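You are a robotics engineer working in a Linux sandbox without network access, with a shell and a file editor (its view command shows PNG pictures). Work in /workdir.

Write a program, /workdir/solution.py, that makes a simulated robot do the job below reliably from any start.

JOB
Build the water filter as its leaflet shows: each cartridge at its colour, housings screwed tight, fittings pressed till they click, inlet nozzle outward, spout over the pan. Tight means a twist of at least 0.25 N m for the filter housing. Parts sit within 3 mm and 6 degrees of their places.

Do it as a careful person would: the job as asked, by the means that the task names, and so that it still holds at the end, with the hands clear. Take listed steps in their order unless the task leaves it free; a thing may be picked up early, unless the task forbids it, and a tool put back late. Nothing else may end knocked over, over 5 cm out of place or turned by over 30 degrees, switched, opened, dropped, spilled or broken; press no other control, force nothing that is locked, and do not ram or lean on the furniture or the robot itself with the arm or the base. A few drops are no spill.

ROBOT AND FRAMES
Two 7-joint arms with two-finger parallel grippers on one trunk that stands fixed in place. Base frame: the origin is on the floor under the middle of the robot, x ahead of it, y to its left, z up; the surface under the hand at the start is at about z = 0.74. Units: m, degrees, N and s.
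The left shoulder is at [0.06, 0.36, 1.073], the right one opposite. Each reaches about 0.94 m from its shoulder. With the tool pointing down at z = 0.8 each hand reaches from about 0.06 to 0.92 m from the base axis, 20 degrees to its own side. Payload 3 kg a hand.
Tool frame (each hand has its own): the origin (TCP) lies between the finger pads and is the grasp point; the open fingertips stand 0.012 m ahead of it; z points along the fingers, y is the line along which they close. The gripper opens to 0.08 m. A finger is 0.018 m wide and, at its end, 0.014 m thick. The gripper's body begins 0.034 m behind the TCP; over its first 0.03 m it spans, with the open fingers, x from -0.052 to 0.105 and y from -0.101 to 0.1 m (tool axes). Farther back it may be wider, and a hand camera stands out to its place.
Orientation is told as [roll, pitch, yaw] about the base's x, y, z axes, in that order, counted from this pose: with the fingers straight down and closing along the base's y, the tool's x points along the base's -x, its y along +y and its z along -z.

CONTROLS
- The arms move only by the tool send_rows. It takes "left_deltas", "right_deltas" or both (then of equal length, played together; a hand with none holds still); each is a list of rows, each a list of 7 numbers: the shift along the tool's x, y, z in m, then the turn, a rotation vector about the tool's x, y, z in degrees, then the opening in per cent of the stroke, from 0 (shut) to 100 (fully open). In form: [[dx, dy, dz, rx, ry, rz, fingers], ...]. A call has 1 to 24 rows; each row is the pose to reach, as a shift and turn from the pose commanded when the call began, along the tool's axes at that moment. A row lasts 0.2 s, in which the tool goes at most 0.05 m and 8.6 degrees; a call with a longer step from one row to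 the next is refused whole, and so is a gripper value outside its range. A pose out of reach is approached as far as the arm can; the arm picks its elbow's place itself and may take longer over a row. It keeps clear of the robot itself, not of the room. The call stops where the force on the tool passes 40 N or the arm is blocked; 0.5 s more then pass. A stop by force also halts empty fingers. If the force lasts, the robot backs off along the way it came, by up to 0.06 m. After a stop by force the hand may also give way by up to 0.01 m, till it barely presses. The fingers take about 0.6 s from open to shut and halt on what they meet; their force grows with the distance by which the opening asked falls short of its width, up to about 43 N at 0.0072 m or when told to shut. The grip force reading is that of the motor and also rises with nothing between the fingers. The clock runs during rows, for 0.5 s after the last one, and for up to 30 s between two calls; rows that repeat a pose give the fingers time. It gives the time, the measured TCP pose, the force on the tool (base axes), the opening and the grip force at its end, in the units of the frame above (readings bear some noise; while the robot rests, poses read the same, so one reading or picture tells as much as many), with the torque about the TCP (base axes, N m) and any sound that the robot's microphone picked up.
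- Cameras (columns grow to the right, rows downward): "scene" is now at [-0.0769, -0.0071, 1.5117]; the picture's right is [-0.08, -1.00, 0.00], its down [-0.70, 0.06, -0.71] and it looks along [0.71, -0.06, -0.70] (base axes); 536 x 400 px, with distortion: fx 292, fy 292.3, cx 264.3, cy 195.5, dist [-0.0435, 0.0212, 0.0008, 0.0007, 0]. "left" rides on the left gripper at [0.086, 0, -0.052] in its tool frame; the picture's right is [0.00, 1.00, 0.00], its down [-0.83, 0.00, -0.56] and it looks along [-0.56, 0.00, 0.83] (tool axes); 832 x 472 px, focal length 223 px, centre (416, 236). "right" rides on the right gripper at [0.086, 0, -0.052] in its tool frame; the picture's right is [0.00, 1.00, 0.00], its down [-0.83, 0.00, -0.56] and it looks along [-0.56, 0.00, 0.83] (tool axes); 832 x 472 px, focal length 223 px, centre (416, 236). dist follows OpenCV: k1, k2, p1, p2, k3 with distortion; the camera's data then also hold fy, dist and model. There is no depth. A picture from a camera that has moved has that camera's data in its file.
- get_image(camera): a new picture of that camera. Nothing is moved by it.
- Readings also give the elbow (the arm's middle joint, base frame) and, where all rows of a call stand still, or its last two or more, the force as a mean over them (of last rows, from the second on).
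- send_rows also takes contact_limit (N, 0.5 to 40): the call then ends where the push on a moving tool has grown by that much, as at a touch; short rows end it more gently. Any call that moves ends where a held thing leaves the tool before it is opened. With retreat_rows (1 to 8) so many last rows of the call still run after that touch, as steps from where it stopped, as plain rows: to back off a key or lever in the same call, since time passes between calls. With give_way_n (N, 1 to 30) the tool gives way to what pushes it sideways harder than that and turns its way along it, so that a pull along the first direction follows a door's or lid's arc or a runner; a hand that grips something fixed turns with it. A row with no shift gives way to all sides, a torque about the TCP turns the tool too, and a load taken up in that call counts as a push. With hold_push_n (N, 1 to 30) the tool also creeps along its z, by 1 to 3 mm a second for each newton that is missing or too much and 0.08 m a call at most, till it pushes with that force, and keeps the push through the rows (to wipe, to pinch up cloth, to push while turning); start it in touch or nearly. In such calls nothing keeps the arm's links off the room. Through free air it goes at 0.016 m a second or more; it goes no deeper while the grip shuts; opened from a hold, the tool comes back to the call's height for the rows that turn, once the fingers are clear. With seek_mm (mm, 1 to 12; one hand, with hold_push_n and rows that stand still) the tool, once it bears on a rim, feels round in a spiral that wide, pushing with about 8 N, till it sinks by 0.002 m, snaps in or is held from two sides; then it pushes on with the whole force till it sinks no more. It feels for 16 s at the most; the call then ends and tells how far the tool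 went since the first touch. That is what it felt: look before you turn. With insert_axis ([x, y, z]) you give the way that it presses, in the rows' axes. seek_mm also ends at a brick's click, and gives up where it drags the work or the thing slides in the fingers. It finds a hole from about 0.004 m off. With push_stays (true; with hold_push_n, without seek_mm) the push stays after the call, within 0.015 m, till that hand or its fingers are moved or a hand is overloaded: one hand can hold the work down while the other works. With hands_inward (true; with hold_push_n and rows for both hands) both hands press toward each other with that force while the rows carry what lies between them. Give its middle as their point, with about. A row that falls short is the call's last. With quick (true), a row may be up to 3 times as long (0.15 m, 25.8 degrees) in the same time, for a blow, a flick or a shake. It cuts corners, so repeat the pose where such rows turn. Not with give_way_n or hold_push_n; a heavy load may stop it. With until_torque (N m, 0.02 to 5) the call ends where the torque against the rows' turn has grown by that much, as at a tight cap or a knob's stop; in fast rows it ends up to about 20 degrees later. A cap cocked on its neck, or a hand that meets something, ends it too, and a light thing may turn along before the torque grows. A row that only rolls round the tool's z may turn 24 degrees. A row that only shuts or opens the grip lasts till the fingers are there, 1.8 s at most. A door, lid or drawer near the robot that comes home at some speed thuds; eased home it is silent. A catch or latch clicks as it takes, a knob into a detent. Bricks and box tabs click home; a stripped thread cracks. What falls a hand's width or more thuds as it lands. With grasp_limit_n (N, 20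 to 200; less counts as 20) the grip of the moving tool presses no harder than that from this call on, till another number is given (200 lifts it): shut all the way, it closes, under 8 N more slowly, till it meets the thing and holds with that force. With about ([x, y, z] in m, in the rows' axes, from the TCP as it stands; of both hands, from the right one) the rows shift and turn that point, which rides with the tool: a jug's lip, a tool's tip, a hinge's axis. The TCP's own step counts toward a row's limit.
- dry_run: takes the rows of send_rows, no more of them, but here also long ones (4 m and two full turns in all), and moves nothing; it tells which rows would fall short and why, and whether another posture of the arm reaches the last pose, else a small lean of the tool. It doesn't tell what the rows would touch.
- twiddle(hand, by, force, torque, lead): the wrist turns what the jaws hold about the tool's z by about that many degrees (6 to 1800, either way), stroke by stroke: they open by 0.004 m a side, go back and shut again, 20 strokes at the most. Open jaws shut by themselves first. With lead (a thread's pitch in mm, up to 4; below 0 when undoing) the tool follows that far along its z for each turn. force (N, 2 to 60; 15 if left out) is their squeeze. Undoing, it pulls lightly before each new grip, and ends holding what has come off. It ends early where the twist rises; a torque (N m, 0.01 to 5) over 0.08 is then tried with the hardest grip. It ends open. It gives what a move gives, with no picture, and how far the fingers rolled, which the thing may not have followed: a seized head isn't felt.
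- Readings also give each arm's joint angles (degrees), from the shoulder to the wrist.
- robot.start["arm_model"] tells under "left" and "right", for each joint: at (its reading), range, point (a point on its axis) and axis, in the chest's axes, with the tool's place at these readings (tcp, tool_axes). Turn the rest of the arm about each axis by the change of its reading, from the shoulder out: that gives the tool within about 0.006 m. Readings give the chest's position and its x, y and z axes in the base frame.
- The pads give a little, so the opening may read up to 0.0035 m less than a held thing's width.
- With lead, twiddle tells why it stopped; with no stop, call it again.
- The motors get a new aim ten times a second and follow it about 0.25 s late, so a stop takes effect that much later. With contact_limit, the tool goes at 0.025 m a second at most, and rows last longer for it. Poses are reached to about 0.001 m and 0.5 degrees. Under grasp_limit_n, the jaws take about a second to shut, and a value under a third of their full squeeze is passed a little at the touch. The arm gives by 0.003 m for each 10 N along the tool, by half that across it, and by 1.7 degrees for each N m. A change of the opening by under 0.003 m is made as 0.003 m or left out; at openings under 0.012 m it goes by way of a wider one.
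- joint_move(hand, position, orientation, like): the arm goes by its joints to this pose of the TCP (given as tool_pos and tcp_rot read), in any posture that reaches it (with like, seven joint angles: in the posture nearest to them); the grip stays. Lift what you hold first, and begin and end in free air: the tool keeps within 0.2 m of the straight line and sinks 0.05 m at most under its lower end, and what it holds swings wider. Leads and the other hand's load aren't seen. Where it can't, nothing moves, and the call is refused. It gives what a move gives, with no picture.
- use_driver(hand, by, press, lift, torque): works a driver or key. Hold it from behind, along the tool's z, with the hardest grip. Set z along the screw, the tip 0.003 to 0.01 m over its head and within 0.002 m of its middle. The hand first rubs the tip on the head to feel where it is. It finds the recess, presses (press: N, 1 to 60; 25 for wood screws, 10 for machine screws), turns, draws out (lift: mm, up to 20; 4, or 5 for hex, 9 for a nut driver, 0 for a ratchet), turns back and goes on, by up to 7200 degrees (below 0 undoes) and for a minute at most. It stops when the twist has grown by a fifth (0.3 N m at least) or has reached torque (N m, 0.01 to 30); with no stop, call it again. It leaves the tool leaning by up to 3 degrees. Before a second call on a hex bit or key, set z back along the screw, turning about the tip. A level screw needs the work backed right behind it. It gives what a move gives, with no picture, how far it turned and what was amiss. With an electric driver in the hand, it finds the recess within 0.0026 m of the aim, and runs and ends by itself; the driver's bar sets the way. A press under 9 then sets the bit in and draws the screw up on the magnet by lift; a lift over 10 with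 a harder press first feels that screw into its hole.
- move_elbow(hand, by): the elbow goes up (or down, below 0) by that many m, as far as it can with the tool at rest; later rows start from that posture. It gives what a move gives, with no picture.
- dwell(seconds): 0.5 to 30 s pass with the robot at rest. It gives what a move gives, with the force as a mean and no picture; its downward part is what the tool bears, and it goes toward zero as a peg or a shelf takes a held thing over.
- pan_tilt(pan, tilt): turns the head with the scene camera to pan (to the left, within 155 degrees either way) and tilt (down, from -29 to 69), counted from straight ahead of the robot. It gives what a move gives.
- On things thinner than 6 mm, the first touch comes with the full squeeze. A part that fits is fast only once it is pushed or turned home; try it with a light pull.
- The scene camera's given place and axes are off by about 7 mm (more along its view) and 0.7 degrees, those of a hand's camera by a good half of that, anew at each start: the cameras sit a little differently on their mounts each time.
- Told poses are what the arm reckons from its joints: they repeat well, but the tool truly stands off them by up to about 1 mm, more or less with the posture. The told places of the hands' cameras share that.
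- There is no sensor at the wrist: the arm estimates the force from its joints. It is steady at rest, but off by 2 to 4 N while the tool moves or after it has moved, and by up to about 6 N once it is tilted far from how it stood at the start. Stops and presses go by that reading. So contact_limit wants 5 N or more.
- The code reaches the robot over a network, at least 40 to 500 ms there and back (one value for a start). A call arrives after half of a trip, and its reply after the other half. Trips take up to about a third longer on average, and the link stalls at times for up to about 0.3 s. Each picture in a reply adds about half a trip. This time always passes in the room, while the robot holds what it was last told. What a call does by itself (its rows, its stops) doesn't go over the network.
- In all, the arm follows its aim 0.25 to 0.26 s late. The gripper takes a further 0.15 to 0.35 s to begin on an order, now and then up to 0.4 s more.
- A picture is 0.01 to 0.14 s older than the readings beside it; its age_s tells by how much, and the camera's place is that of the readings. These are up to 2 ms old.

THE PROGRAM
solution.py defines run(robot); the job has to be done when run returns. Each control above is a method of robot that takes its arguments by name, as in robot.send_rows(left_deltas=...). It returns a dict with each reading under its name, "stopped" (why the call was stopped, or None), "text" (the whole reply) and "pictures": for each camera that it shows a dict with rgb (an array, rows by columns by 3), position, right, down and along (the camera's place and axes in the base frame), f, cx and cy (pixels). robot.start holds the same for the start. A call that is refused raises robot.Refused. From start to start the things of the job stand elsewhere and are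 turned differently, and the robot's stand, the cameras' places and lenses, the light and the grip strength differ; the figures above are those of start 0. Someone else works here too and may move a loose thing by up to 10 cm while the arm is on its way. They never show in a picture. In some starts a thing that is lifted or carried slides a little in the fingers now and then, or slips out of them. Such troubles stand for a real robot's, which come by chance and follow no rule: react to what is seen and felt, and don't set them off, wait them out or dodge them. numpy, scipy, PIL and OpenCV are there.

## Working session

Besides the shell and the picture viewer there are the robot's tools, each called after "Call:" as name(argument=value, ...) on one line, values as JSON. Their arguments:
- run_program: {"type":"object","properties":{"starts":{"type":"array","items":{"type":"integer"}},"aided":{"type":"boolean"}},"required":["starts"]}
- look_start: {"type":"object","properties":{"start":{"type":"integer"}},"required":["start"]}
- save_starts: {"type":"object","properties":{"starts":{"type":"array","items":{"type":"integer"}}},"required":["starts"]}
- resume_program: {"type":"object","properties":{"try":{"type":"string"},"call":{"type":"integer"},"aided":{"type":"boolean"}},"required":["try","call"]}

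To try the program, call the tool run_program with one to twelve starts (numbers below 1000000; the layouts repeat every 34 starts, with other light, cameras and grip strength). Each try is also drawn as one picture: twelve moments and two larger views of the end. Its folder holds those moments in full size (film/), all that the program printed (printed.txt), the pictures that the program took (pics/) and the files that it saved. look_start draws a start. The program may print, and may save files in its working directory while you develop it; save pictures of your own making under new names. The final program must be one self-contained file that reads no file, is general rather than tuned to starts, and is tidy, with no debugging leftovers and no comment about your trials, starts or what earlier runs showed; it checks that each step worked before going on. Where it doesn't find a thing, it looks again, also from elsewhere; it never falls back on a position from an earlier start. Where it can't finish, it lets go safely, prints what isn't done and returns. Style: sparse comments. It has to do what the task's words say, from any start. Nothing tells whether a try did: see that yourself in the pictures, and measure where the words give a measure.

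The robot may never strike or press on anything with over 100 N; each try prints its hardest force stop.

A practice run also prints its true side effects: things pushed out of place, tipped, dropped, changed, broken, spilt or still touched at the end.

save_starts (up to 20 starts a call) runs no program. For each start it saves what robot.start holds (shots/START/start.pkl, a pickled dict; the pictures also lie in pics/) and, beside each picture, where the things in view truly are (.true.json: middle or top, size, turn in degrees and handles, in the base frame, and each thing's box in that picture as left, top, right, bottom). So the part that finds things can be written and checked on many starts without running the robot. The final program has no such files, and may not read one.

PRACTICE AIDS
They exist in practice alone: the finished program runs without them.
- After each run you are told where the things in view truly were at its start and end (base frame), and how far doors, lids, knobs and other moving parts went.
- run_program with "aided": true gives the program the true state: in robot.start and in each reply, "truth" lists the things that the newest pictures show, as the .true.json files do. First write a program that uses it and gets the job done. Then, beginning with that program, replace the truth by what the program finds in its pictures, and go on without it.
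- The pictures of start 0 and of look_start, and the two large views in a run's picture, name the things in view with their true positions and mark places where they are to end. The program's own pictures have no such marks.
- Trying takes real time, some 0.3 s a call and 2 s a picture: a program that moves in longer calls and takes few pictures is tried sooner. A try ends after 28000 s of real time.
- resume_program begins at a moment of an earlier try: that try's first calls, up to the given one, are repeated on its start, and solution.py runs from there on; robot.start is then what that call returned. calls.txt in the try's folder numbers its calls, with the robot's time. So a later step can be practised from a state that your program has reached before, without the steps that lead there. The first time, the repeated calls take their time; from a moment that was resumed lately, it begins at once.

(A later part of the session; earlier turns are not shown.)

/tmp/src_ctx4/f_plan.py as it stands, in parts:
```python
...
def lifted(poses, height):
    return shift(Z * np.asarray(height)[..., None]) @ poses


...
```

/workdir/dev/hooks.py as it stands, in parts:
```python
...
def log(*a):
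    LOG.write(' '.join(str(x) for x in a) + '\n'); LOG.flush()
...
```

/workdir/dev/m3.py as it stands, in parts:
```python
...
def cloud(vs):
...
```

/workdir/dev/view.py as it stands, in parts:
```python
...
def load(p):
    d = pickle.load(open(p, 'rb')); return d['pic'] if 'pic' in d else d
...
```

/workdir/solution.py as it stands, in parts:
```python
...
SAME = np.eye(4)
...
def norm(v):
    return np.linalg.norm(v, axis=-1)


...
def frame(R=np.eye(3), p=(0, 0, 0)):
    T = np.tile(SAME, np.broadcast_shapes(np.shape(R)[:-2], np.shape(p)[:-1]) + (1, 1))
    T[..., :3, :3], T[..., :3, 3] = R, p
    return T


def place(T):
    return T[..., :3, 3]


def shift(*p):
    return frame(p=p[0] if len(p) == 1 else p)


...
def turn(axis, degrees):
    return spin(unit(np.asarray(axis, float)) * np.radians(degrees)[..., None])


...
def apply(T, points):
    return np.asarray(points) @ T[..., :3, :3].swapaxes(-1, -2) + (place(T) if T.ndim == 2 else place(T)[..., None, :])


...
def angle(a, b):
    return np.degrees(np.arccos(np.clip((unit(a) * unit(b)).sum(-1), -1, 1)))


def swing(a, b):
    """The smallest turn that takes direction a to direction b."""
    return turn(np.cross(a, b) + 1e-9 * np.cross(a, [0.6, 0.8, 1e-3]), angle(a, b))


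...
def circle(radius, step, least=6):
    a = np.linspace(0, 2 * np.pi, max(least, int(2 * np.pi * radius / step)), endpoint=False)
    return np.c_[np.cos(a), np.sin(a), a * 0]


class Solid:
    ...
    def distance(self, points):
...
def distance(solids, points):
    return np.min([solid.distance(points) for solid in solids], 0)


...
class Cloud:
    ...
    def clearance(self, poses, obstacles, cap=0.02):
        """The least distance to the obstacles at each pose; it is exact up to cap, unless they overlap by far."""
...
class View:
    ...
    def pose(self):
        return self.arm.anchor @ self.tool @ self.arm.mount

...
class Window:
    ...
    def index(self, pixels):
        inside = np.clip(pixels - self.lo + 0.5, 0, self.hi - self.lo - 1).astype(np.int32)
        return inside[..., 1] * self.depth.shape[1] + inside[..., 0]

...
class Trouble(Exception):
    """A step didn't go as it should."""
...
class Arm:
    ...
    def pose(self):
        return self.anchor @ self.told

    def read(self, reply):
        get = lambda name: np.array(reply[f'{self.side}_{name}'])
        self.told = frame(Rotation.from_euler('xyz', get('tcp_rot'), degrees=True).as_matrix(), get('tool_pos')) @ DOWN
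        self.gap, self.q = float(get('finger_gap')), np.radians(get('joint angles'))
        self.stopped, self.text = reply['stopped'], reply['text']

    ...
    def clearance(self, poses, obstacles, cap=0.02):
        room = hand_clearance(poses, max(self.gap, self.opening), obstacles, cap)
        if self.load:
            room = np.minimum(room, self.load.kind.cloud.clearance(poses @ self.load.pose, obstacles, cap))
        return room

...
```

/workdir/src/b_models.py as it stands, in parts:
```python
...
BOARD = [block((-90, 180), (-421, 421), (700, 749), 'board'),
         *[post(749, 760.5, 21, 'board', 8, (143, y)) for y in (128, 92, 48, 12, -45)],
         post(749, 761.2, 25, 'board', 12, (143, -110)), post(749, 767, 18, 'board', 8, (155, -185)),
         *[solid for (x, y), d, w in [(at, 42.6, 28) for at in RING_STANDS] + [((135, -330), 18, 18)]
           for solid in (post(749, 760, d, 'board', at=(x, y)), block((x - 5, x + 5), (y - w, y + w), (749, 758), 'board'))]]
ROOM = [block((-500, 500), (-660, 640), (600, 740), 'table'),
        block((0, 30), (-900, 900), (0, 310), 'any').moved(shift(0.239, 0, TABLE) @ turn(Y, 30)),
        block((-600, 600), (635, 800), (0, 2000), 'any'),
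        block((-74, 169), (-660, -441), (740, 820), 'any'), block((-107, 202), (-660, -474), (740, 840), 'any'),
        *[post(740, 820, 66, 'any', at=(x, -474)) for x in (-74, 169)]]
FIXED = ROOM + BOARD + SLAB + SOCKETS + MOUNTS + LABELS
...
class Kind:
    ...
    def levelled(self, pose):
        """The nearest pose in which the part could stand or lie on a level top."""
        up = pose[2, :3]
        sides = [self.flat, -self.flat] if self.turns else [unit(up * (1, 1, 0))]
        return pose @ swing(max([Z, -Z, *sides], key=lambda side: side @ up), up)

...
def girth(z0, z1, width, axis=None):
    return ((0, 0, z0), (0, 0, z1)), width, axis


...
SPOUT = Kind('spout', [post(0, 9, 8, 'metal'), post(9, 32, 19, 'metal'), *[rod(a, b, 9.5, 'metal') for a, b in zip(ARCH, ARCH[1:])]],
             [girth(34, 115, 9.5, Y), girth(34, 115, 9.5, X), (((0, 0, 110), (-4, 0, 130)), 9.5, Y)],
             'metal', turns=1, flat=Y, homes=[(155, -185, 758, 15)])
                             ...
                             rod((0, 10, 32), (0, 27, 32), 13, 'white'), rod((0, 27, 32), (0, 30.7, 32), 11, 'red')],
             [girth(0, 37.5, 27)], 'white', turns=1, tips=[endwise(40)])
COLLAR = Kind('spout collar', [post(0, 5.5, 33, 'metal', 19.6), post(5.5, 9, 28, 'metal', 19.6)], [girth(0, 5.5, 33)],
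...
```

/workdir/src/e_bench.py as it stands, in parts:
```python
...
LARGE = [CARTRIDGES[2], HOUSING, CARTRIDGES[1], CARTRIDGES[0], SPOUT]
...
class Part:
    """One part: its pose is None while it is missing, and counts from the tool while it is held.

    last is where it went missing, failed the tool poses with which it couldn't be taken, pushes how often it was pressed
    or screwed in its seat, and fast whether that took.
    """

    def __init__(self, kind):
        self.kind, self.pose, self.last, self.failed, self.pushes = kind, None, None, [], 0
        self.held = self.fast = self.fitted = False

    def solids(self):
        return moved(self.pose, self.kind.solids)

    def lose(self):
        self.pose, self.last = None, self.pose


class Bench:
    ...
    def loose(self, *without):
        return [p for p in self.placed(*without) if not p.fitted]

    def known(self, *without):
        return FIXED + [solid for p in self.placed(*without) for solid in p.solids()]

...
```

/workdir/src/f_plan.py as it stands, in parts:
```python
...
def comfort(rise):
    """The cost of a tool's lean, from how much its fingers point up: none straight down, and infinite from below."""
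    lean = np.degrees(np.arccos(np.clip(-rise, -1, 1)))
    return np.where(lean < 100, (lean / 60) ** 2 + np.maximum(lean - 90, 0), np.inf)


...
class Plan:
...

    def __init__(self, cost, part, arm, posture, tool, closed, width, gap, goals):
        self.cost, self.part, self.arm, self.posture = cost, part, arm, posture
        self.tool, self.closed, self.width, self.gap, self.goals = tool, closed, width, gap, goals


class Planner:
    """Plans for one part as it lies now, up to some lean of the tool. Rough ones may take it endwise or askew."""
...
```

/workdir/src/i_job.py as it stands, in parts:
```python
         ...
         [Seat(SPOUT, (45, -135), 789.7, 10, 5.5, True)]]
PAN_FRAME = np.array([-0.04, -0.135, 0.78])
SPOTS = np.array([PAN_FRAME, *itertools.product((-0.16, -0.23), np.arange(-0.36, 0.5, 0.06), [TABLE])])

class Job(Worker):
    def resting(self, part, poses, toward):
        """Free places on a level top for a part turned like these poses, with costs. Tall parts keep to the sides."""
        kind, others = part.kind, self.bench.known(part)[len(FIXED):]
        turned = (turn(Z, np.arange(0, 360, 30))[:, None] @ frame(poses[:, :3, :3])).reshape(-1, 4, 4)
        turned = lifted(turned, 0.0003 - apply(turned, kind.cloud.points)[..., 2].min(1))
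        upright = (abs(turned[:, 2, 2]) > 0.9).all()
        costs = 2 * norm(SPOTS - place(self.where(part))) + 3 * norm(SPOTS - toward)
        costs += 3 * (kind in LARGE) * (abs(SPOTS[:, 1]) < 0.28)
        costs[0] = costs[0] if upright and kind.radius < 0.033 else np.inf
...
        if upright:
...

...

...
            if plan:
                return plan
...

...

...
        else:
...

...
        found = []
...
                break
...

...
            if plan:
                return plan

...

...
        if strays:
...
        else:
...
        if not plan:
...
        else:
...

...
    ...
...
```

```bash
        costs[distance(others + BOARD[:1], SPOTS + Z * 0.02) < min(kind.radius, 0.06) + 0.01] = np.inf
        costs += 30 * np.maximum(kind.radius + 0.06 - distance(others + ROOM[1:], SPOTS), 0)
        best = np.argsort(costs)[:3]
        targets = (shift(SPOTS[best])[:, None] @ turned).reshape(-1, 4, 4)
        costs = np.repeat(costs[best] - costs.min(), len(turned)) + 0.7 * (1 + targets[:, 0, 2]) * (not upright)
        free = kind.cloud.clearance(targets, others + BOARD[:1] + ROOM[1:]) > 0.012
        targets, costs = targets[free], costs[free]
        if upright:
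            return targets, costs
        return np.vstack([lifted(targets, drop) for drop in (0, 0.004, 0.009)]), np.concatenate([costs, costs + 1, costs + 2.5])

    def where(self, part):
        return self.arm.pose @ part.pose if part.held else part.pose

    def direct(self, part, seat, *without):
        """A plan that takes the part to its seat in one go."""
        obstacles = self.bench.known(part, *without)
        if abs(part.pose[2, 2]) > 0.9:
            plan = Planner(part, obstacles, self.arms, 22).best(seat.targets(), 0, 3)
            if plan:
                return plan
        return Planner(part, obstacles, self.arms).best(seat.targets(), 0)

    def stand(self, part, seat, *without):
        """A plan that stands the part up where there is room to take it from above."""
        kind = part.kind
        upright = part.pose[2, 2] > 0.9 or kind.ends and part.pose[2, 2] < -0.9
        if kind is not SPOUT and not (upright and norm(SPOTS[:, :2] - place(part.pose)[:2]).min() < 0.01 and part in self.staged):
            poses = np.array([SAME, turn(X, 180)][:1 + kind.ends])
            planner = Planner(part, self.bench.known(part, *without), self.arms, rough=upright)
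            return planner.best(*self.resting(part, poses, place(seat.pose)))

    def fetch(self, part, seat, *without):
        """A plan that lays the part on its side on the front of the table."""
        kind, up = part.kind, part.pose[2, :3]
        if abs(up[2]) < 0.7:
            poses = kind.levelled(part.pose)[None]
        else:
            sides = (kind.flat, -kind.flat) if kind.turns else circle(1, 1, 8)
            poses = np.array([swing(side, Z) for side in sides])
        planner = Planner(part, self.bench.known(part, *without), self.arms, 92 if abs(up[2]) > 0.7 else 55, True)
        return planner.best(*self.resting(part, poses, place(seat.pose)))

    def best_move(self, parts, seat, stages, *without):
        """The first of the stages that has a good plan for one of the parts, or else the cheapest plan of all; with its stage."""
        found = []
        for k, stage in enumerate(stages):
            found += [(plan.cost + 4 * k, plan, stage) for plan in (stage(part, seat, *without) for part in parts) if plan]
            if found and min(cost for cost, *_ in found) < 4 * k + 8:
                break
        return min(found, key=lambda f: f[0], default=(0, None, None))[1:]

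    def make_room(self, parts, seat, depth=0):
        """A plan that moves aside something that keeps the hand from these parts, or from the seat."""
        points = np.array([place(p.pose) + Z * 0.04 for p in parts] + [place(seat.pose)])
        near = sorted(self.bench.loose(*parts), key=lambda other: distance(other.solids(), points).min())[:6]
        stages = (self.direct, self.stand, self.fetch)
        guilty = next(([other] for other in near if self.best_move(parts, seat, stages, other)[0]), [])
        for other in guilty + near:
            plan = self.aside(other, seat) or (depth < 1 and other in guilty and self.make_room([other], seat, 1))
            if plan:
                return plan

    def aside(self, part, seat):
        stages = (self.stand, self.fetch) if part.kind in LARGE or abs(part.pose[2, 2]) > 0.7 else (self.fetch,)
        return self.best_move([part], seat, stages)[0]

    def move(self, parts, seat):
        """Take one of the parts a stage nearer to the seat."""
        strays = [p for p in self.bench.loose(*parts) if seat.kind.cloud.clearance(seat.pose, p.solids())[0] < 0.002]
        if strays:
            plan, stage = self.aside(strays[0], seat), None
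        else:
            plan, stage = self.best_move(parts, seat, (self.direct, self.stand, self.fetch))
        plan = plan or self.make_room(strays or parts, seat)
        if not plan:
            raise Trouble(f"the {seat.kind.name} can't be got at")
        self.take(plan)
        if stage == self.direct:
            self.insert(seat)
        else:
            self.staged.add(plan.part)
            self.set_down(*plan.goals)

    def advance(self, seat, slack):
        """Do the next thing toward filling a seat; the part, once it is seen to be home."""
        for part in self.bench.missing():
            if part.kind in LARGE and part.last is not None and part.pose is None:
                self.search(part)
                part.last = None
        parts = [p for p in self.bench.loose() if p.kind is seat.kind]
        if not parts:
            return self.search(self.bench.missing(seat.kind)[0])
        part = next((p for p in parts if seat.has(p)), None)
        fastens = seat.snaps or seat.kind is HOUSING
        if part and (part.fast or not fastens) and (seat.snaps or seat.is_home(part, slack)):
            return part
        if part and seat.kind is HOUSING and part.pushes < 3:
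            self.screw(seat, part)
        elif part and (seat.snaps or seat.kind is RING) and seat.kind is not SPOUT and part.pushes < 2:
            self.press(seat, part)
        else:
            self.move([part] if part else parts, seat)

    def recover(self):
        """Put down what is held, on a free place or else right below, and go up."""
        arm = self.arm
        for remedy in range(3):
            try:
                if arm.load and remedy == 0:
                    pose = arm.load.kind.levelled(self.where(arm.load))
                    self.set_down(*self.resting(arm.load, pose[None], place(pose)))
                elif arm.load:
                    arm.slide(lifted(arm.pose, TABLE - arm.pose[2, 3]), 0.004, contact_limit=5)
                    self.release().lose()
                return arm.rise(self.obstacles())
            except Trouble:
                continue

    def fill(self, seat):
        for attempt in range(16):
            try:
                part = self.advance(seat, 1 + max(attempt - 3, 0) / 12)
                if part:
                    part.fitted, self.done[seat] = True, part
                    part.pose = seat.pose if seat.snaps and seat.kind.turns != 1 else part.pose
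                    return
            except Trouble:
                self.recover()

    def build(self):
        for step in STEPS:
            for seat in step * 2:
                if seat not in self.done:
                    self.fill(seat)
            if not all(seat in self.done for seat in step):
                return


def run(robot):
    job = Job(robot)
    job.done, job.staged = {}, set()
    try:
        job.begin(robot)
        job.build()
        job.park()
    except Trouble as trouble:
        print('Stopped:', trouble)
        job.recover()
    left = [seat.kind.name for step in STEPS for seat in step if seat not in job.done]
    if left:
        print('Not fitted:', ', '.join(left))
E
cat > dev/hooks.py <<'E'


# ---- development hooks (not part of the solution) ----
import pickle, time as _time, traceback as _tb, io as _io, os as _os
LOG = open('log.txt', 'w')
_S = dict(calls=0, t='0', views=0, t0=_time.time(), note='', ck=0)
KINDS = {k.name: k for k in LARGE + SMALL}
SEATS = [s for step in STEPS for s in step]
def log(*a):
    LOG.write(' '.join(str(x) for x in a) + '\n'); LOG.flush()
def mm(T): return '(%.1f %.1f %.1f)' % tuple(place(T) * 1e3)
def tilt(T): return '%.0f' % angle(T[:3, 2], Z)
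def clock(): return f"[c{_S['calls']} t{_S['t']} r{_time.time() - _S['t0']:.0f} u{_time.process_time():.0f}]"
class _Robot:
    def __init__(s, robot): s.r, s.start, s.Refused = robot, robot.start, robot.Refused
    def __getattr__(s, name):
        def f(**k):
            out = getattr(s.r, name)(**k); _S['calls'] += 1; _S['t'] = out.get('time_s', _S['t']); _S['reply'] = out; return out
        return f
def wrap(cls, name):
    def deco(f):
        old = getattr(cls, name); setattr(cls, name, lambda *a, **k: f(old, *a, **k))
    return deco
@wrap(Arm, 'call')
def _(old, self, control, aim=None, **k):
    try:
        return old(self, control, aim, **k)
    finally:
        keep = [l for l in self.text.split('\n') if l.strip() and not (l.startswith(('left_', 'right_', 'chest', 'head', 'time_s')) or 'joints allow' in l or 'stops so far' in l)]
        keep = [l.replace('the force on the tool changed by as much as was asked', 'touch').split('; the commanded pose')[0] for l in keep]
        o = {a: b for a, b in k.items() if not a.endswith('deltas') and a not in ('hand', 'position', 'orientation', 'like', 'seconds')}
        e = f" dq={np.abs(np.degrees(self.q) - k['like']).max():.0f}" if control == 'joint_move' else ''
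        log(f"    c{_S['calls']} {_S['t']} {self.side[0]} {control[:5]} {o or ''} p={mm(self.pose)} F={np.round(_S['reply'].get(self.side + '_contact_force', 0)).tolist()} gap={self.gap * 1e3:.1f}{e} {'! ' + str(keep) if keep else ''}")
@wrap(Arm, 'look')
def _(old, arm):
    v = old(arm); _S['views'] += 1; v.n = _S['views']
    d = dict(png=cv2.imencode('.png', v.rgb)[1], lens=v.lens, tool=v.tool, gap=v.gap, anchor=arm.anchor, mount=arm.mount, balance=arm.balance, side=arm.side,
             parts=[(p.kind.name, p.pose, p.held) for p in _S['job'].bench.parts], truth=_S['reply'].get('truth'), call=_S['calls'])
    pickle.dump(d, open(f'v{v.n:03d}.pkl', 'wb')); return v
@wrap(Arm, 'lower')
def _(old, arm, goal, force):
    h = old(arm, goal, force); log(f'   lower {force} N -> {h * 1e3:.1f} clicks {arm.clicks} xy {((place(arm.pose) - place(goal))[:2] * 1e3).round(1)}'); return h
@wrap(Search, 'best')
def _(old, s, starts, given=()):
    f = _S['found'] = old(s, starts, given); return f
@wrap(Search, 'refine')
def _(old, s, *a, **k):
    f = old(s, *a, **k); _S.setdefault('refined', []).append((s.kind, f)); del _S['refined'][:-12]; return f
def sight(f): return f'q {f.quality:.2f} e {f.edges:.2f} f {f.fill:.2f} s {f.seen:.1f} lead {f.lead:.2f}' if f else 'none'
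@wrap(Lookout, 'locate')
def _(old, job, part, views, resting):
    b = part.pose
    try: old(job, part, views, resting)
    finally:
        log(f"  LOCATE v{[v.n for v in views]} {part.kind.name} {mm(b)} -> {mm(part.pose) + ' tilt ' + tilt(part.pose) + ' turn %.1f' % mismatch(part.kind, b, part.pose)[1] if part.pose is not None else 'LOST'} {sight(_S['found'])}")
@wrap(Lookout, 'inspect')
def _(old, job):
    part = job.arm.load; b = part.pose; _S['refined'] = []
    try: return old(job)
    finally:
        if part.held:
            T = job.arm.pose @ part.pose; fs = [f for _, f in _S['refined']]; k = int(np.argmin([abs(f.pose - T).max() for f in fs])) if fs else 0
            log(f"  INHAND v{_S['views']} {mm(b)} d {((place(part.pose) - place(b)) * 1e3).round(1)} r {np.degrees(rotvec(part.pose @ inverse(b))).round(1)} #{k} {sight(fs[k]) if fs else ''}")
@wrap(Lookout, 'audit')
def _(old, job, view):
    _S['refined'] = []
    try: old(job, view)
    finally: log(f'   audit v{view.n}', *[f'{k.name[:4]} {f.edges:.2f}/{f.fill:.2f}/{f.seen:.1f}' for k, f in _S['refined']])
_align = align
def align(*a):
    x, e = _align(*a); _S['align'] = (x, e); return x, e
@wrap(Lookout, 'register')
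def _(old, job, views, point):
    old(job, views, point); x, e = _S['align']; log(f'   register {(x[[0, 1, 3]] * 1e3).round(1)} n {len(e)} e {e.mean() if len(e) else 0:.2f}')
_calibrate = calibrate
def calibrate(arm, views):
    e = _calibrate(arm, views); log('CALIBRATE', arm.side, len(views), round(e, 2), mm(inverse(arm.anchor))); return e
@wrap(Bench, 'sweep')
def _(old, bench, kind, views, *a):
    was = bench.missing(kind); old(bench, kind, views, *a)
    for p in was:
        if p.pose is not None: log(f"  FOUND {kind.name} {mm(p.pose)} tilt {tilt(p.pose)} az {np.degrees(np.arctan2(p.pose[1, 2], p.pose[0, 2])):.0f} least {a[-1]} last {sight(_S['found'])}")
def show(pl): return f'{pl.cost:.1f} {pl.arm.side[0]} w{pl.width * 1e3:.0f}+{(pl.gap - pl.width) * 1e3:.0f} lean {angle((pl.part.pose @ pl.tool)[:3, 2], -Z):.0f}' if pl else 'none'
for _n in ('direct', 'stand', 'fetch'):
    @wrap(Job, _n)
    def _(old, job, part, seat, *wo, n=_n):
        t = _time.time(); pl = old(job, part, seat, *wo); log(f"  plan {n} {part.kind.name} {mm(part.pose)} tilt {tilt(part.pose)} {'w/o ' + wo[0].kind.name if wo else ''} {show(pl)} {_time.time() - t:.1f}s"); return pl
for _n in ('take', 'insert', 'set_down', 'press', 'screw', 'search', 'recover', 'make_room'):
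    @wrap(Job, _n)
    def _(old, job, *a, n=_n):
        what = f'{a[0].part.kind.name} {show(a[0])} tcp {mm(a[0].tool)}' if n == 'take' else a[0].kind.name if a and hasattr(a[0], 'kind') else ''
        log(f' {n.upper()} {what} {clock()}')
        try: return old(job, *a)
        except Trouble as e:
            if n == 'recover' or n == 'set_down': log(' trouble in', n, e)
            raise
@wrap(Worker, 'carry')
def _(old, job, *a):
    T = old(job, *a); log(f'  carried to {mm(T)} tilt {tilt(T)} lean {angle(job.arm.pose[:3, 2], -Z):.0f} {clock()}'); return T
class _P(pickle.Pickler):
    def persistent_id(s, o):
        if isinstance(o, Kind): return ('k', o.name)
        if isinstance(o, Seat): return ('s', SEATS.index(o))
        if isinstance(o, _Robot): return ('r', 0)
        if isinstance(o, (Job, Arm, Bench, Part)): return None
class _U(pickle.Unpickler):
    def persistent_load(s, i): return KINDS[i[1]] if i[0] == 'k' else SEATS[i[1]] if i[0] == 's' else _S['robot']
def _state(job):
    parts = job.bench.parts; plain = lambda o: {k: v for k, v in vars(o).items() if k not in ('robot', 'kind', 'load')}
    return dict(arms=[plain(a) for a in job.arms], arm=job.arms.index(job.arm), parts=[plain(p) for p in parts], views=_S['views'], calls=_S['calls'],
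                done={SEATS.index(s): parts.index(p) for s, p in job.done.items()}, staged=[parts.index(p) for p in job.staged], start=_S['start'])
def restore(job, d):
    parts = job.bench.parts
    for a, s in zip(job.arms, d['arms']): vars(a).update(s)
    for p, s in zip(parts, d['parts']): vars(p).update(s)
    job.arm = job.arms[d['arm']]; job.done.update({SEATS[k]: parts[v] for k, v in d['done'].items()}); job.staged.update(parts[k] for k in d['staged'])
    _S['views'], _S['calls'] = d['views'], d['calls']
@wrap(Job, 'advance')
def _(old, job, seat, slack):
    if not job.arm.load: pickle.dump(_state(job), open(f"ck{_S['calls']:04d}.pkl", 'wb'))
    log(f'== {seat.kind.name} {mm(seat.pose)} {clock()}')
    if _S['calls'] > LIMIT or _time.time() - _S['t0'] > REAL or SEATS.index(seat) >= STOP: raise KeyboardInterrupt
    try:
        part = old(job, seat, slack)
    except Trouble as e:
        log(' TROUBLE', e); _S['troubles'] = _S.get('troubles', 0) + 1
        if _S['troubles'] > TROUBLES: raise KeyboardInterrupt
        raise
    if part: log(f'DONE {seat.kind.name} off {((place(part.pose) - place(seat.pose)) * 1e3).round(1)} turn {mismatch(seat.kind, seat.pose, part.pose)[1]:.1f} {clock()}')
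    return part
@wrap(Lookout, 'begin')
def _(old, job, robot):
    _S['job'] = job
    restore(job, _S['resume']) if RESUME else old(job, robot)
    log('MISSING', [p.kind.name for p in job.bench.missing()], clock())
RESUME, LIMIT, REAL, STOP, TROUBLES = None, 4000, 5000, 99, 12
_run = run
def run(robot):
    r = _S['robot'] = _Robot(robot)
    if RESUME:
        _S['resume'] = pickle.load(open(RESUME, 'rb')); r.start = _S['resume']['start']
    _S['start'] = {**r.start, 'pictures': {k: {a: b for a, b in v.items() if a != 'rgb'} for k, v in r.start['pictures'].items()}}
    try: _run(r)
    except KeyboardInterrupt: log('CUT SHORT'); print('cut short')
    except Exception: log(_tb.format_exc()); print('exception')
    log('END', clock())
E
cat > dev/b.sh <<'E'
#!/bin/bash
# b.sh 'python settings'  -> solution.py with dev hooks
cd /workdir; cat src/[a-z]_*.py dev/hooks.py > solution.py; echo "$1" >> solution.py; python -c "import ast;ast.parse(open('solution.py').read())"
E
cat > dev/lg.sh <<'E'
#!/bin/bash
# lg.sh RUN level(0 top,1 skills,2 fits,3 details,4 calls) [from call] [to call]
awk -v L=${2:-1} -v A=${3:-0} -v B=${4:-99999} '{ if (match($0,/\[c[0-9]+ /)) c=substr($0,RSTART+2,RLENGTH-3)+0; else if (match($0,/^    c[0-9]+ /)) c=substr($0,6,RLENGTH-6)+0; match($0,/^ */); if (c>=A && c<=B && (RLENGTH<=L || (L>=2 && $0 ~ /! / && $0 !~ /touch/))) print }' /workdir/runs/$1/log.txt | cut -c1-${W:-260}
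E
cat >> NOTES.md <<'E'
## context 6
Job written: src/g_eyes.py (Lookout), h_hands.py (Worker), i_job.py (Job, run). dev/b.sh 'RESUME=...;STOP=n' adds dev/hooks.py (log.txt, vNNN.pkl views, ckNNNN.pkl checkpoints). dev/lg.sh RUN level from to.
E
dev/b.sh 'STOP=9'; export OMP_NUM_THREADS=1 OPENBLAS_NUM_THREADS=1; cat > /tmp/t6.py <<'E'
import sys,os; sys.path.insert(0,'/workdir/dev'); os.chdir('/tmp')
import pickle,time
exec(open('/workdir/solution.py').read())
np.set_printoptions(precision=3, suppress=True, linewidth=200)
class R: pass
log=print
for s in map(int,sys.argv[1:]):
    r=R(); r.start=pickle.load(open(f'/workdir/shots/{s}/start.pkl','rb')); job=Job(r); job.done,job.staged={},set()
    for a in job.arms: a.anchor=pickle.load(open(f'/workdir/dev/cache/cal{s}{a.side[0].upper()}.pkl','rb'))[1]
    for p,(n,T) in zip(job.bench.parts,pickle.load(open(f'/workdir/dev/cache/inv{s}.pkl','rb'))): p.pose=T
    def take(plan): job.plan=plan; print('   TAKE',plan.part.kind.name,show(plan))
    def insert(seat): job.plan.part.pose=seat.pose; job.plan.part.fast=True
    def set_down(T,e): job.plan.part.pose=job.plan.target if hasattr(job.plan,'target') else T[np.argmin(e+comfort((T@job.plan.closed)[:,2,2]))]; print('   DOWN',mm(job.plan.part.pose),tilt(job.plan.part.pose))
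    job.take,job.insert,job.set_down=take,insert,set_down
    job.recover=lambda:None
    _S['start']=None; print('#####',s); job.build()
E
timeout 500 python /tmp/t6.py 1 2>&1 | grep -v "^==\|^DONE" | cut -c1-150
```

```text
##### 1
  plan direct link tube (175.8 30.0 757.6) tilt 92  3.8 l w51+16 lean 9 1.0s
  plan direct link tube (198.0 -115.9 752.1) tilt 68  3.7 r w51+16 lean 46 0.5s
   TAKE link tube 3.7 r w51+16 lean 46
  plan direct link tube (175.8 30.0 757.6) tilt 92  none 0.8s
  plan stand link tube (175.8 30.0 757.6) tilt 92  none 1.0s
  plan fetch link tube (175.8 30.0 757.6) tilt 92  1.6 l w51+16 lean 9 4.2s
   TAKE link tube 1.6 l w51+16 lean 9
   DOWN (-160.0 0.0 747.9) 90
  plan direct link tube (-160.0 0.0 747.9) tilt 90  none 1.0s
  plan stand link tube (-160.0 0.0 747.9) tilt 90  4.5 l w51+16 lean 30 1.1s
   TAKE link tube 4.5 l w51+16 lean 30
   DOWN (-160.0 0.0 755.7) 0
  plan direct link tube (-160.0 0.0 755.7) tilt 0  0.5 l w10+16 lean 0 2.0s
   TAKE link tube 0.5 l w10+16 lean 0
  plan direct inlet sieve (175.2 -325.3 763.7) tilt 178  2.5 r w11+16 lean 16 4.9s
   TAKE inlet sieve 2.5 r w11+16 lean 16
  plan direct flush stopper (175.9 -39.7 757.5) tilt 90  none 0.9s
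  plan stand flush stopper (175.9 -39.7 757.5) tilt 90  none 1.0s
  plan fetch flush stopper (175.9 -39.7 757.5) tilt 90  1.6 r w25+16 lean 13 7.0s
   TAKE flush stopper 1.6 r w25+16 lean 13
   DOWN (-160.0 0.0 748.1) 90
  plan direct flush stopper (-160.0 0.0 748.1) tilt 90  4.2 l w16+16 lean 15 1.5s
   TAKE flush stopper 4.2 l w16+16 lean 15
  plan direct tap valve (215.1 -205.2 750.0) tilt 93  none 0.2s
  plan stand tap valve (215.1 -205.2 750.0) tilt 93  none 0.2s
  plan fetch tap valve (215.1 -205.2 750.0) tilt 93  none 1.2s
 MAKE_ROOM  [c0 t0 r29 u29]
  plan direct tap valve (215.1 -205.2 750.0) tilt 93 w/o spout none 0.2s
  plan stand tap valve (215.1 -205.2 750.0) tilt 93 w/o spout none 0.2s
  plan fetch tap valve (215.1 -205.2 750.0) tilt 93 w/o spout 1.5 r w32+16 lean 3 2.2s
  plan stand spout (153.0 -185.6 833.7) tilt 1  none 0.0s
  plan fetch spout (153.0 -185.6 833.7) tilt 1  3.4 r w10+24 lean 60 2.6s
   TAKE spout 3.4 r w10+24 lean 60
   DOWN (-230.0 300.0 749.8) 90
  plan direct tap valve (215.1 -205.2 750.0) tilt 93  none 0.2s
  plan stand tap valve (215.1 -205.2 750.0) tilt 93  none 0.2s
  plan fetch tap valve (215.1 -205.2 750.0) tilt 93  1.5 r w32+16 lean 9 2.3s
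   TAKE tap valve 1.5 r w32+16 lean 9
   DOWN (-160.0 -60.0 749.0) 90
  plan direct tap valve (-160.0 -60.0 749.0) tilt 90  3.7 l w18+16 lean 22 1.7s
   TAKE tap valve 3.7 l w18+16 lean 22
  plan direct inlet elbow (67.1 -282.1 763.5) tilt 90  none 2.7s
  plan stand inlet elbow (67.1 -282.1 763.5) tilt 90  none 3.9s
  plan fetch inlet elbow (67.1 -282.1 763.5) tilt 90  0.8 r w40+16 lean 7 17.0s
   TAKE inlet elbow 0.8 r w40+16 lean 7
   DOWN (-160.0 60.0 753.5) 90
  plan direct inlet elbow (-160.0 60.0 753.5) tilt 90  none 2.3s
  plan stand inlet elbow (-160.0 60.0 753.5) tilt 90  none 3.1s
  plan fetch inlet elbow (-160.0 60.0 753.5) tilt 90  0.8 r w27+16 lean 0 12.6s
   TAKE inlet elbow 0.8 r w27+16 lean 0
   DOWN (-160.0 60.0 753.5) 90
  plan direct inlet elbow (-160.0 60.0 753.5) tilt 90  none 2.3s
  plan stand inlet elbow (-160.0 60.0 753.5) tilt 90  none 3.3s
  plan fetch inlet elbow (-160.0 60.0 753.5) tilt 90  0.8 r w27+16 lean 0 13.7s
   TAKE inlet elbow 0.8 r w27+16 lean 0
   DOWN (-160.0 60.0 753.5) 90
  plan direct inlet elbow (-160.0 60.0 753.5) tilt 90  none 2.5s
  plan stand inlet elbow (-160.0 60.0 753.5) tilt 90  none 3.2s
  plan fetch inlet elbow (-160.0 60.0 753.5) tilt 90  0.8 r w27+16 lean 0 10.4s
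   TAKE inlet elbow 0.8 r w27+16 lean 0
   DOWN (-160.0 60.0 753.5) 90
  plan direct inlet elbow (-160.0 60.0 753.5) tilt 90  none 1.6s
  plan stand inlet elbow (-160.0 60.0 753.5) tilt 90  none 2.1s
  plan fetch inlet elbow (-160.0 60.0 753.5) tilt 90  0.8 r w27+16 lean 8 9.1s
   TAKE inlet elbow 0.8 r w27+16 lean 8
   DOWN (-160.0 60.0 753.5) 90
  plan direct inlet elbow (-160.0 60.0 753.5) tilt 90  none 1.6s
  plan stand inlet elbow (-160.0 60.0 753.5) tilt 90  none 2.2s
  plan fetch inlet elbow (-160.0 60.0 753.5) tilt 90  0.8 r w27+16 lean 0 9.0s
   TAKE inlet elbow 0.8 r w27+16 lean 0
   DOWN (-160.0 60.0 753.5) 90
  plan direct inlet elbow (-160.0 60.0 753.5) tilt 90  none 1.6s
  plan stand inlet elbow (-160.0 60.0 753.5) tilt 90  none 2.2s
  plan fetch inlet elbow (-160.0 60.0 753.5) tilt 90  0.8 r w27+16 lean 0 8.8s
   TAKE inlet elbow 0.8 r w27+16 lean 0
   DOWN (-160.0 60.0 753.5) 90
  plan direct inlet elbow (-160.0 60.0 753.5) tilt 90  none 1.6s
  plan stand inlet elbow (-160.0 60.0 753.5) tilt 90  none 2.1s
  plan fetch inlet elbow (-160.0 60.0 753.5) tilt 90  0.8 r w27+16 lean 0 8.7s
   TAKE inlet elbow 0.8 r w27+16 lean 0
   DOWN (-160.0 60.0 753.5) 90
  plan direct inlet elbow (-160.0 60.0 753.5) tilt 90  none 1.5s
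  plan stand inlet elbow (-160.0 60.0 753.5) tilt 90  none 2.0s
  plan fetch inlet elbow (-160.0 60.0 753.5) tilt 90  0.7 r w27+16 lean 0 8.4s
   TAKE inlet elbow 0.7 r w27+16 lean 0
   DOWN (-160.0 60.0 753.5) 90
  plan direct inlet elbow (-160.0 60.0 753.5) tilt 90  none 1.5s
  plan stand inlet elbow (-160.0 60.0 753.5) tilt 90  none 2.1s
  plan fetch inlet elbow (-160.0 60.0 753.5) tilt 90  0.8 r w27+16 lean 0 8.7s
   TAKE inlet elbow 0.8 r w27+16 lean 0
   DOWN (-160.0 60.0 753.5) 90
  plan direct inlet elbow (-160.0 60.0 753.5) tilt 90  none 1.6s
  plan stand inlet elbow (-160.0 60.0 753.5) tilt 90  none 2.0s
  plan fetch inlet elbow (-160.0 60.0 753.5) tilt 90  0.8 r w27+16 lean 8 8.7s
   TAKE inlet elbow 0.8 r w27+16 lean 8
   DOWN (-160.0 60.0 753.5) 90
  plan direct inlet elbow (-160.0 60.0 753.5) tilt 90  none 1.7s
  plan stand inlet elbow (-160.0 60.0 753.5) tilt 90  none 2.1s
  plan fetch inlet elbow (-160.0 60.0 753.5) tilt 90  0.8 r w27+16 lean 0 9.0s
   TAKE inlet elbow 0.8 r w27+16 lean 0
   DOWN (-160.0 60.0 753.5) 90
  plan direct inlet elbow (-160.0 60.0 753.5) tilt 90  none 1.6s
  plan stand inlet elbow (-160.0 60.0 753.5) tilt 90  none 2.1s
  plan fetch inlet elbow (-160.0 60.0 753.5) tilt 90  0.7 r w27+16 lean 0 8.8s
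   TAKE inlet elbow 0.7 r w27+16 lean 0
   DOWN (-160.0 60.0 753.5) 90
  plan direct inlet elbow (-160.0 60.0 753.5) tilt 90  none 1.6s
  plan stand inlet elbow (-160.0 60.0 753.5) tilt 90  none 2.2s
  plan fetch inlet elbow (-160.0 60.0 753.5) tilt 90  0.8 r w27+16 lean 0 9.8s
   TAKE inlet elbow 0.8 r w27+16 lean 0
   DOWN (-160.0 60.0 753.5) 90
  plan direct inlet elbow (-160.0 60.0 753.5) tilt 90  none 1.7s
  plan stand inlet elbow (-160.0 60.0 753.5) tilt 90  none 2.0s
  plan fetch inlet elbow (-160.0 60.0 753.5) tilt 90  0.7 r w27+16 lean 0 8.8s
   TAKE inlet elbow 0.7 r w27+16 lean 0
   DOWN (-160.0 60.0 753.5) 90
  plan direct inlet elbow (-160.0 60.0 753.5) tilt 90  none 1.6s
  plan stand inlet elbow (-160.0 60.0 753.5) tilt 90  none 2.2s
  plan fetch inlet elbow (-160.0 60.0 753.5) tilt 90  0.8 r w27+16 lean 0 9.3s
   TAKE inlet elbow 0.8 r w27+16 lean 0
   DOWN (-160.0 60.0 753.5) 90
  plan direct inlet elbow (-160.0 60.0 753.5) tilt 90  none 1.6s
  plan stand inlet elbow (-160.0 60.0 753.5) tilt 90  none 2.2s
  plan fetch inlet elbow (-160.0 60.0 753.5) tilt 90  0.7 r w27+16 lean 0 9.1s
   TAKE inlet elbow 0.7 r w27+16 lean 0
   DOWN (-160.0 60.0 753.5) 90
  plan direct inlet elbow (-160.0 60.0 753.5) tilt 90  none 1.7s
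  plan stand inlet elbow (-160.0 60.0 753.5) tilt 90  none 2.1s
  plan fetch inlet elbow (-160.0 60.0 753.5) tilt 90  0.7 r w27+16 lean 0 8.9s
   TAKE inlet elbow 0.7 r w27+16 lean 0
   DOWN (-160.0 60.0 753.5) 90
  plan direct inlet elbow (-160.0 60.0 753.5) tilt 90  none 1.7s
  plan stand inlet elbow (-160.0 60.0 753.5) tilt 90  none 2.2s
  plan fetch inlet elbow (-160.0 60.0 753.5) tilt 90  0.7 r w27+16 lean 0 9.1s
   TAKE inlet elbow 0.7 r w27+16 lean 0
   DOWN (-160.0 60.0 753.5) 90
  plan direct inlet elbow (-160.0 60.0 753.5) tilt 90  none 1.6s
  plan stand inlet elbow (-160.0 60.0 753.5) tilt 90  none 2.1s
  plan fetch inlet elbow (-160.0 60.0 753.5) tilt 90  0.8 r w27+16 lean 0 9.1s
   TAKE inlet elbow 0.8 r w27+16 lean 0
   DOWN (-160.0 60.0 753.5) 90
  plan direct inlet elbow (-160.0 60.0 753.5) tilt 90  none 1.6s
  plan stand inlet elbow (-160.0 60.0 753.5) tilt 90  none 2.2s
  plan fetch inlet elbow (-160.0 60.0 753.5) tilt 90  0.8 r w27+16 lean 0 8.7s
   TAKE inlet elbow 0.8 r w27+16 lean 0
   DOWN (-160.0 60.0 753.5) 90
  plan direct inlet elbow (-160.0 60.0 753.5) tilt 90  none 1.5s
  plan stand inlet elbow (-160.0 60.0 753.5) tilt 90  none 2.2s
  plan fetch inlet elbow (-160.0 60.0 753.5) tilt 90  0.7 r w27+16 lean 0 8.8s
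   TAKE inlet elbow 0.7 r w27+16 lean 0
   DOWN (-160.0 60.0 753.5) 90
  plan direct inlet elbow (-160.0 60.0 753.5) tilt 90  none 1.6s
  plan stand inlet elbow (-160.0 60.0 753.5) tilt 90  none 2.1s
  plan fetch inlet elbow (-160.0 60.0 753.5) tilt 90  0.7 r w27+16 lean 0 9.2s
   TAKE inlet elbow 0.7 r w27+16 lean 0
   DOWN (-160.0 60.0 753.5) 90
  plan direct inlet elbow (-160.0 60.0 753.5) tilt 90  none 1.6s
  plan stand inlet elbow (-160.0 60.0 753.5) tilt 90  none 2.3s
  plan fetch inlet elbow (-160.0 60.0 753.5) tilt 90  0.7 r w27+16 lean 0 9.0s
   TAKE inlet elbow 0.7 r w27+16 lean 0
   DOWN (-160.0 60.0 753.5) 90
  plan direct inlet elbow (-160.0 60.0 753.5) tilt 90  none 1.6s
  plan stand inlet elbow (-160.0 60.0 753.5) tilt 90  none 2.1s
  plan fetch inlet elbow (-160.0 60.0 753.5) tilt 90  0.8 r w27+16 lean 8 9.1s
   TAKE inlet elbow 0.8 r w27+16 lean 8
   DOWN (-160.0 60.0 753.5) 90
  plan direct inlet elbow (-160.0 60.0 753.5) tilt 90  none 1.6s
  plan stand inlet elbow (-160.0 60.0 753.5) tilt 90  none 2.1s
  plan fetch inlet elbow (-160.0 60.0 753.5) tilt 90  0.8 r w27+16 lean 0 9.1s
   TAKE inlet elbow 0.8 r w27+16 lean 0
   DOWN (-160.0 60.0 753.5) 90
  plan direct inlet elbow (-160.0 60.0 753.5) tilt 90  none 1.6s
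  plan stand inlet elbow (-160.0 60.0 753.5) tilt 90  none 2.2s
  plan fetch inlet elbow (-160.0 60.0 753.5) tilt 90  0.8 r w27+16 lean 0 9.1s
   TAKE inlet elbow 0.8 r w27+16 lean 0
   DOWN (-160.0 60.0 753.5) 90
  plan direct inlet elbow (-160.0 60.0 753.5) tilt 90  none 1.6s
  plan stand inlet elbow (-160.0 60.0 753.5) tilt 90  none 2.1s
  plan fetch inlet elbow (-160.0 60.0 753.5) tilt 90  0.7 r w27+16 lean 0 8.7s
   TAKE inlet elbow 0.7 r w27+16 lean 0
   DOWN (-160.0 60.0 753.5) 90
  plan direct inlet elbow (-160.0 60.0 753.5) tilt 90  none 1.6s
  plan stand inlet elbow (-160.0 60.0 753.5) tilt 90  none 2.0s
  plan fetch inlet elbow (-160.0 60.0 753.5) tilt 90  0.7 r w27+16 lean 0 8.0s
   TAKE inlet elbow 0.7 r w27+16 lean 0
   DOWN (-160.0 60.0 753.5) 90
  plan direct inlet elbow (-160.0 60.0 753.5) tilt 90  none 1.5s
  plan stand inlet elbow (-160.0 60.0 753.5) tilt 90  none 1.9s
  plan fetch inlet elbow (-160.0 60.0 753.5) tilt 90  0.8 r w27+16 lean 0 8.4s
   TAKE inlet elbow 0.8 r w27+16 lean 0
   DOWN (-160.0 60.0 753.5) 90
  plan direct inlet elbow (-160.0 60.0 753.5) tilt 90  none 1.6s
  plan stand inlet elbow (-160.0 60.0 753.5) tilt 90  none 2.0s
  plan fetch inlet elbow (-160.0 60.0 753.5) tilt 90  0.8 r w27+16 lean 0 8.7s
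   TAKE inlet elbow 0.8 r w27+16 lean 0
   DOWN (-160.0 60.0 753.5) 90
  plan direct inlet elbow (-160.0 60.0 753.5) tilt 90  none 1.6s
  plan stand inlet elbow (-160.0 60.0 753.5) tilt 90  none 2.1s
  plan fetch inlet elbow (-160.0 60.0 753.5) tilt 90  0.8 r w27+16 lean 0 8.8s
   TAKE inlet elbow 0.8 r w27+16 lean 0
   DOWN (-160.0 60.0 753.5) 90
```

```bash
cd /workdir; python - <<'E'
def sub(f,a,b):
    s=open(f).read(); assert s.count(a)==1,(f,a,s.count(a)); open(f,'w').write(s.replace(a,b))
sub('src/b_models.py',"[girth(0, 37.5, 27)], 'white', turns=1","[girth(0, 37.5, 27), (((0, 8.6, 27), (0, 8.6, 37), ), 44.2, Y)], 'white', turns=1".replace('37), )','37))'))
f='src/e_bench.py'
sub(f,'''    last is where it went missing, failed the tool poses with which it couldn't be taken, pushes how often it was pressed
    or screwed in its seat, and fast whether that took.
''','''    last is where it went missing, failed the tool poses with which it couldn't be taken, stage how it was last set down,
    pushes how often it was pressed or screwed in its seat, and fast whether that took.
''')
sub(f,"self.kind, self.pose, self.last, self.failed, self.pushes = kind, None, None, [], 0","self.kind, self.pose, self.last, self.failed, self.stage, self.pushes = kind, None, None, [], None, 0")
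sub(f,"self.pose, self.last = None, self.pose","self.pose, self.last, self.stage = None, self.pose, None")
f='src/f_plan.py'
sub(f,'''    def __init__(self, cost, part, arm, posture, tool, closed, width, gap, goals):
        self.cost, self.part, self.arm, self.posture = cost, part, arm, posture
''','''    def __init__(self, cost, part, arm, posture, tool, closed, width, gap, goals):
        self.cost, self.part, self.arm, self.posture, self.stage = cost, part, arm, posture, None
''')
f='src/i_job.py'
s=open(f).read()
a=s.index('class Job(Worker):'); b=s.index('    def advance(')
s=s[:a]+'''class Job(Worker):
    def __init__(self, robot):
        super().__init__(robot)
        self.done = {}

    def resting(self, part, poses, toward):
        """Free places on a level top for a part turned like these poses, with costs. Large parts keep to the sides."""
        kind, others = part.kind, self.bench.known(part)[len(FIXED):]
        turned = (turn(Z, np.arange(0, 360, 30))[:, None] @ frame(poses[:, :3, :3])).reshape(-1, 4, 4)
        turned = lifted(turned, 0.0003 - apply(turned, kind.cloud.points)[..., 2].min(1))
        upright = (abs(turned[:, 2, 2]) > 0.9).all()
        costs = 2 * norm(SPOTS - place(self.where(part))) + 3 * norm(SPOTS - toward)
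        costs += 3 * (kind in LARGE) * (abs(SPOTS[:, 1]) < 0.28)
        costs[0] = costs.min() if upright and kind.radius < 0.036 else np.inf
        costs[distance(others + BOARD[:1], SPOTS + Z * 0.02) < min(kind.radius, 0.055) + 0.005] = np.inf
        costs += 30 * np.maximum(kind.radius + 0.04 - distance(others + ROOM[1:], SPOTS), 0)
        best = np.argsort(costs)[:3]
        targets = (shift(SPOTS[best])[:, None] @ turned).reshape(-1, 4, 4)
        costs = np.repeat(costs[best] - costs.min(), len(turned)) + 0.7 * (1 + targets[:, 0, 2]) * (not upright)
        free = kind.cloud.clearance(targets, others + BOARD[:1] + ROOM[1:]) > 0.012
        targets, costs = targets[free], costs[free]
        if upright:
            return targets, costs
        return np.vstack([lifted(targets, drop) for drop in (0, 0.004, 0.009)]), np.concatenate([costs, costs + 1, costs + 2.5])

    def where(self, part):
        return self.arm.pose @ part.pose if part.held else part.pose

    def direct(self, part, seat, obstacles):
        """A plan that takes the part to its seat in one go."""
        plan = abs(part.pose[2, 2]) > 0.9 and Planner(part, obstacles, self.arms, 22).best(seat.targets(), 0, 3)
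        return plan or Planner(part, obstacles, self.arms).best(seat.targets(), 0)

    def stand(self, part, seat, obstacles):
        """A plan that stands the part up where there is room to take it from above."""
        if part.kind is not SPOUT:
            goals = self.resting(part, np.array([SAME, turn(X, 180)][:1 + part.kind.ends]), place(seat.pose))
            plan = abs(part.pose[2, 2]) > 0.9 and Planner(part, obstacles, self.arms, 22).best(*goals)
            return plan or Planner(part, obstacles, self.arms).best(*goals)

    def fetch(self, part, seat, obstacles):
        """A plan that lays the part on its side on the front of the table."""
        kind, lying = part.kind, abs(part.pose[2, 2]) < 0.7
        sides = (kind.flat, -kind.flat) if kind.turns else circle(1, 1, 8)
        goals = self.resting(part, kind.levelled(part.pose)[None] if lying else np.array([swing(side, Z) for side in sides]), place(seat.pose))
        plan = Planner(part, obstacles, self.arms, 55 if lying else 92).best(*goals)
        if lying and kind not in LARGE and not (plan and plan.cost < 4.5):
            return Planner(part, obstacles, self.arms, 55, rough=True).best(*goals) or plan
        return plan

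    def best_move(self, parts, seat, stages, *without):
        """A good plan of the earliest stage that has one, or else the cheapest. No part goes through a stage twice running."""
        plans = []
        for k, stage in enumerate(stages):
            for part in (p for p in parts if p.stage != stage):
                plan = getattr(self, stage)(part, seat, self.bench.known(part, *without))
                if plan:
                    plan.cost, plan.stage = plan.cost + 4 * k, stage
                    plans.append(plan)
            if any(plan.cost < 4 * k + 8 for plan in plans):
                break
        return min(plans, key=lambda plan: plan.cost, default=None)

    def aside(self, part, seat):
        return self.best_move([part], seat, STAGES[1:] if part.kind in LARGE or abs(part.pose[2, 2]) > 0.7 else STAGES[2:])

    def make_room(self, parts, seat, stages, depth=0):
        """A plan that moves aside something that keeps the hand from these parts, or from the seat."""
        points = np.array([place(p.pose) + Z * 0.04 for p in parts] + [place(seat.pose)])
        near = sorted(self.bench.loose(*parts), key=lambda other: distance(other.solids(), points).min())[:6]
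        guilty = next((other for other in near if self.best_move(parts, seat, stages, other)), None)
        plan = guilty and (self.aside(guilty, seat) or not depth and self.make_room([guilty], seat, STAGES[1:], 1))
        return plan or next(filter(None, (self.aside(other, seat) for other in near[:4] if not other.stage)), None)

    def move(self, parts, seat):
        """Take one of the parts a stage nearer to the seat."""
        strays = [p for p in self.bench.loose(*parts) if seat.kind.cloud.clearance(seat.pose, p.solids())[0] < 0.002]
        if strays:
            plan = self.aside(strays[0], seat) or self.make_room(strays, seat, STAGES[1:])
        else:
            plan = self.best_move(parts, seat, STAGES) or self.make_room(parts, seat, STAGES)
        if not plan:
            for part in parts:
                part.lose()
            raise Trouble(f"the {seat.kind.name} can't be got at")
        self.take(plan)
        if plan.stage == 'direct':
            plan.part.stage = None
            self.insert(seat)
        else:
            plan.part.stage = plan.stage
            self.set_down(*plan.goals)

'''+s[b:]
s=s.replace("    job.done, job.staged = {}, set()\n","").replace("PAN_FRAME = ","STAGES = 'direct', 'stand', 'fetch'\nPAN_FRAME = ")
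open(f,'w').write(s)
f='dev/hooks.py'
sub(f,'''    def _(old, job, part, seat, *wo, n=_n):
        t = _time.time(); pl = old(job, part, seat, *wo); log(f"  plan {n} {part.kind.name} {mm(part.pose)} tilt {tilt(part.pose)} {'w/o ' + wo[0].kind.name if wo else ''} {show(pl)}''','''    def _(old, job, part, seat, obs, n=_n):
        t = _time.time(); pl = old(job, part, seat, obs); log(f"  plan {n} {part.kind.name} {mm(part.pose)} tilt {tilt(part.pose)} {'w/o' if len(obs) < len(job.bench.known(part)) else ''} {show(pl)}''')
sub(f,", staged=[parts.index(p) for p in job.staged]","")
sub(f,"; job.staged.update(parts[k] for k in d['staged'])","")
sub(f,"f'{a[0].part.kind.name} {show(a[0])} tcp","f'{a[0].stage} {a[0].part.kind.name} {show(a[0])} tcp")
s=open(f).read(); a=s.index('class _P('); b=s.index('def _state('); open(f,'w').write(s[:a]+s[b:])
E
dev/b.sh 'STOP=99'; export OMP_NUM_THREADS=1 OPENBLAS_NUM_THREADS=1; cat > dev/dry.py <<'E'
import sys,os; sys.path.insert(0,'/workdir/dev'); os.makedirs('/tmp/dry',exist_ok=True); os.chdir('/tmp/dry')
import pickle,time
exec(open('/workdir/solution.py').read())
class R: pass
_reach=Planner.reachable
def reachable(self,costs,chosen,targets,goals):
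    out=[]
    plans=_reach(self,costs,chosen,targets,goals)
    for pl in plans: pl.target=min([t for t,k in zip(targets,chosen) if np.array_equal(self.tools[k],pl.tool)],key=lambda t:comfort((t@pl.closed)[2,2]))
    return plans
Planner.reachable=reachable
for s in map(int,sys.argv[1:]):
    LOG=open(f'log{s}.txt','w'); out=[]; t0=time.time()
    r=R(); r.start=pickle.load(open(f'/workdir/shots/{s}/start.pkl','rb')); job=Job(r)
    for a in job.arms: a.anchor=pickle.load(open(f'/workdir/dev/cache/cal{s}{a.side[0].upper()}.pkl','rb'))[1]
    for p,(n,T) in zip(job.bench.parts,pickle.load(open(f'/workdir/dev/cache/inv{s}.pkl','rb'))):
        p.pose=T
        for h in p.kind.homes:
            if norm(place(h)-place(T))<0.01: p.pose=frame((p.kind.levelled(T))[:3,:3],[*place(T)[:2],h[2,3]])
    def take(pl):
        job.plan=pl; out.append(f"{pl.stage[0].upper()}:{pl.part.kind.name.split()[0 if 'cart' in pl.part.kind.name or 'link' in pl.part.kind.name else -1][:5]} {pl.cost:.0f}{pl.arm.side[0]} {angle((pl.part.pose@pl.tool)[:3,2],-Z):.0f}/{angle((pl.target@pl.closed)[:3,2],-Z):.0f}")
        if len(out)>45: raise KeyboardInterrupt
    def insert(seat): job.plan.part.pose=seat.pose; job.plan.part.fast=True
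    def set_down(T,e): job.plan.part.pose=job.plan.target
    def stop(*a): out.append('STUCK'); raise KeyboardInterrupt
    job.take,job.insert,job.set_down,job.recover,job.search=take,insert,set_down,stop,stop
    _S['start']=None
    try: job.build()
    except KeyboardInterrupt: pass
    print(f'#{s} done {len(job.done)} moves {len(out)} {time.time()-t0:.0f}s',', '.join(out),flush=True)
E
timeout 560 python dev/dry.py 1 2 3 0 4 > /tmp/o1 2>&1 & timeout 560 python dev/dry.py 5 14 10 8 15 >/tmp/o2 2>&1; wait; cat /tmp/o1 /tmp/o2
```

```text
(no output)
```

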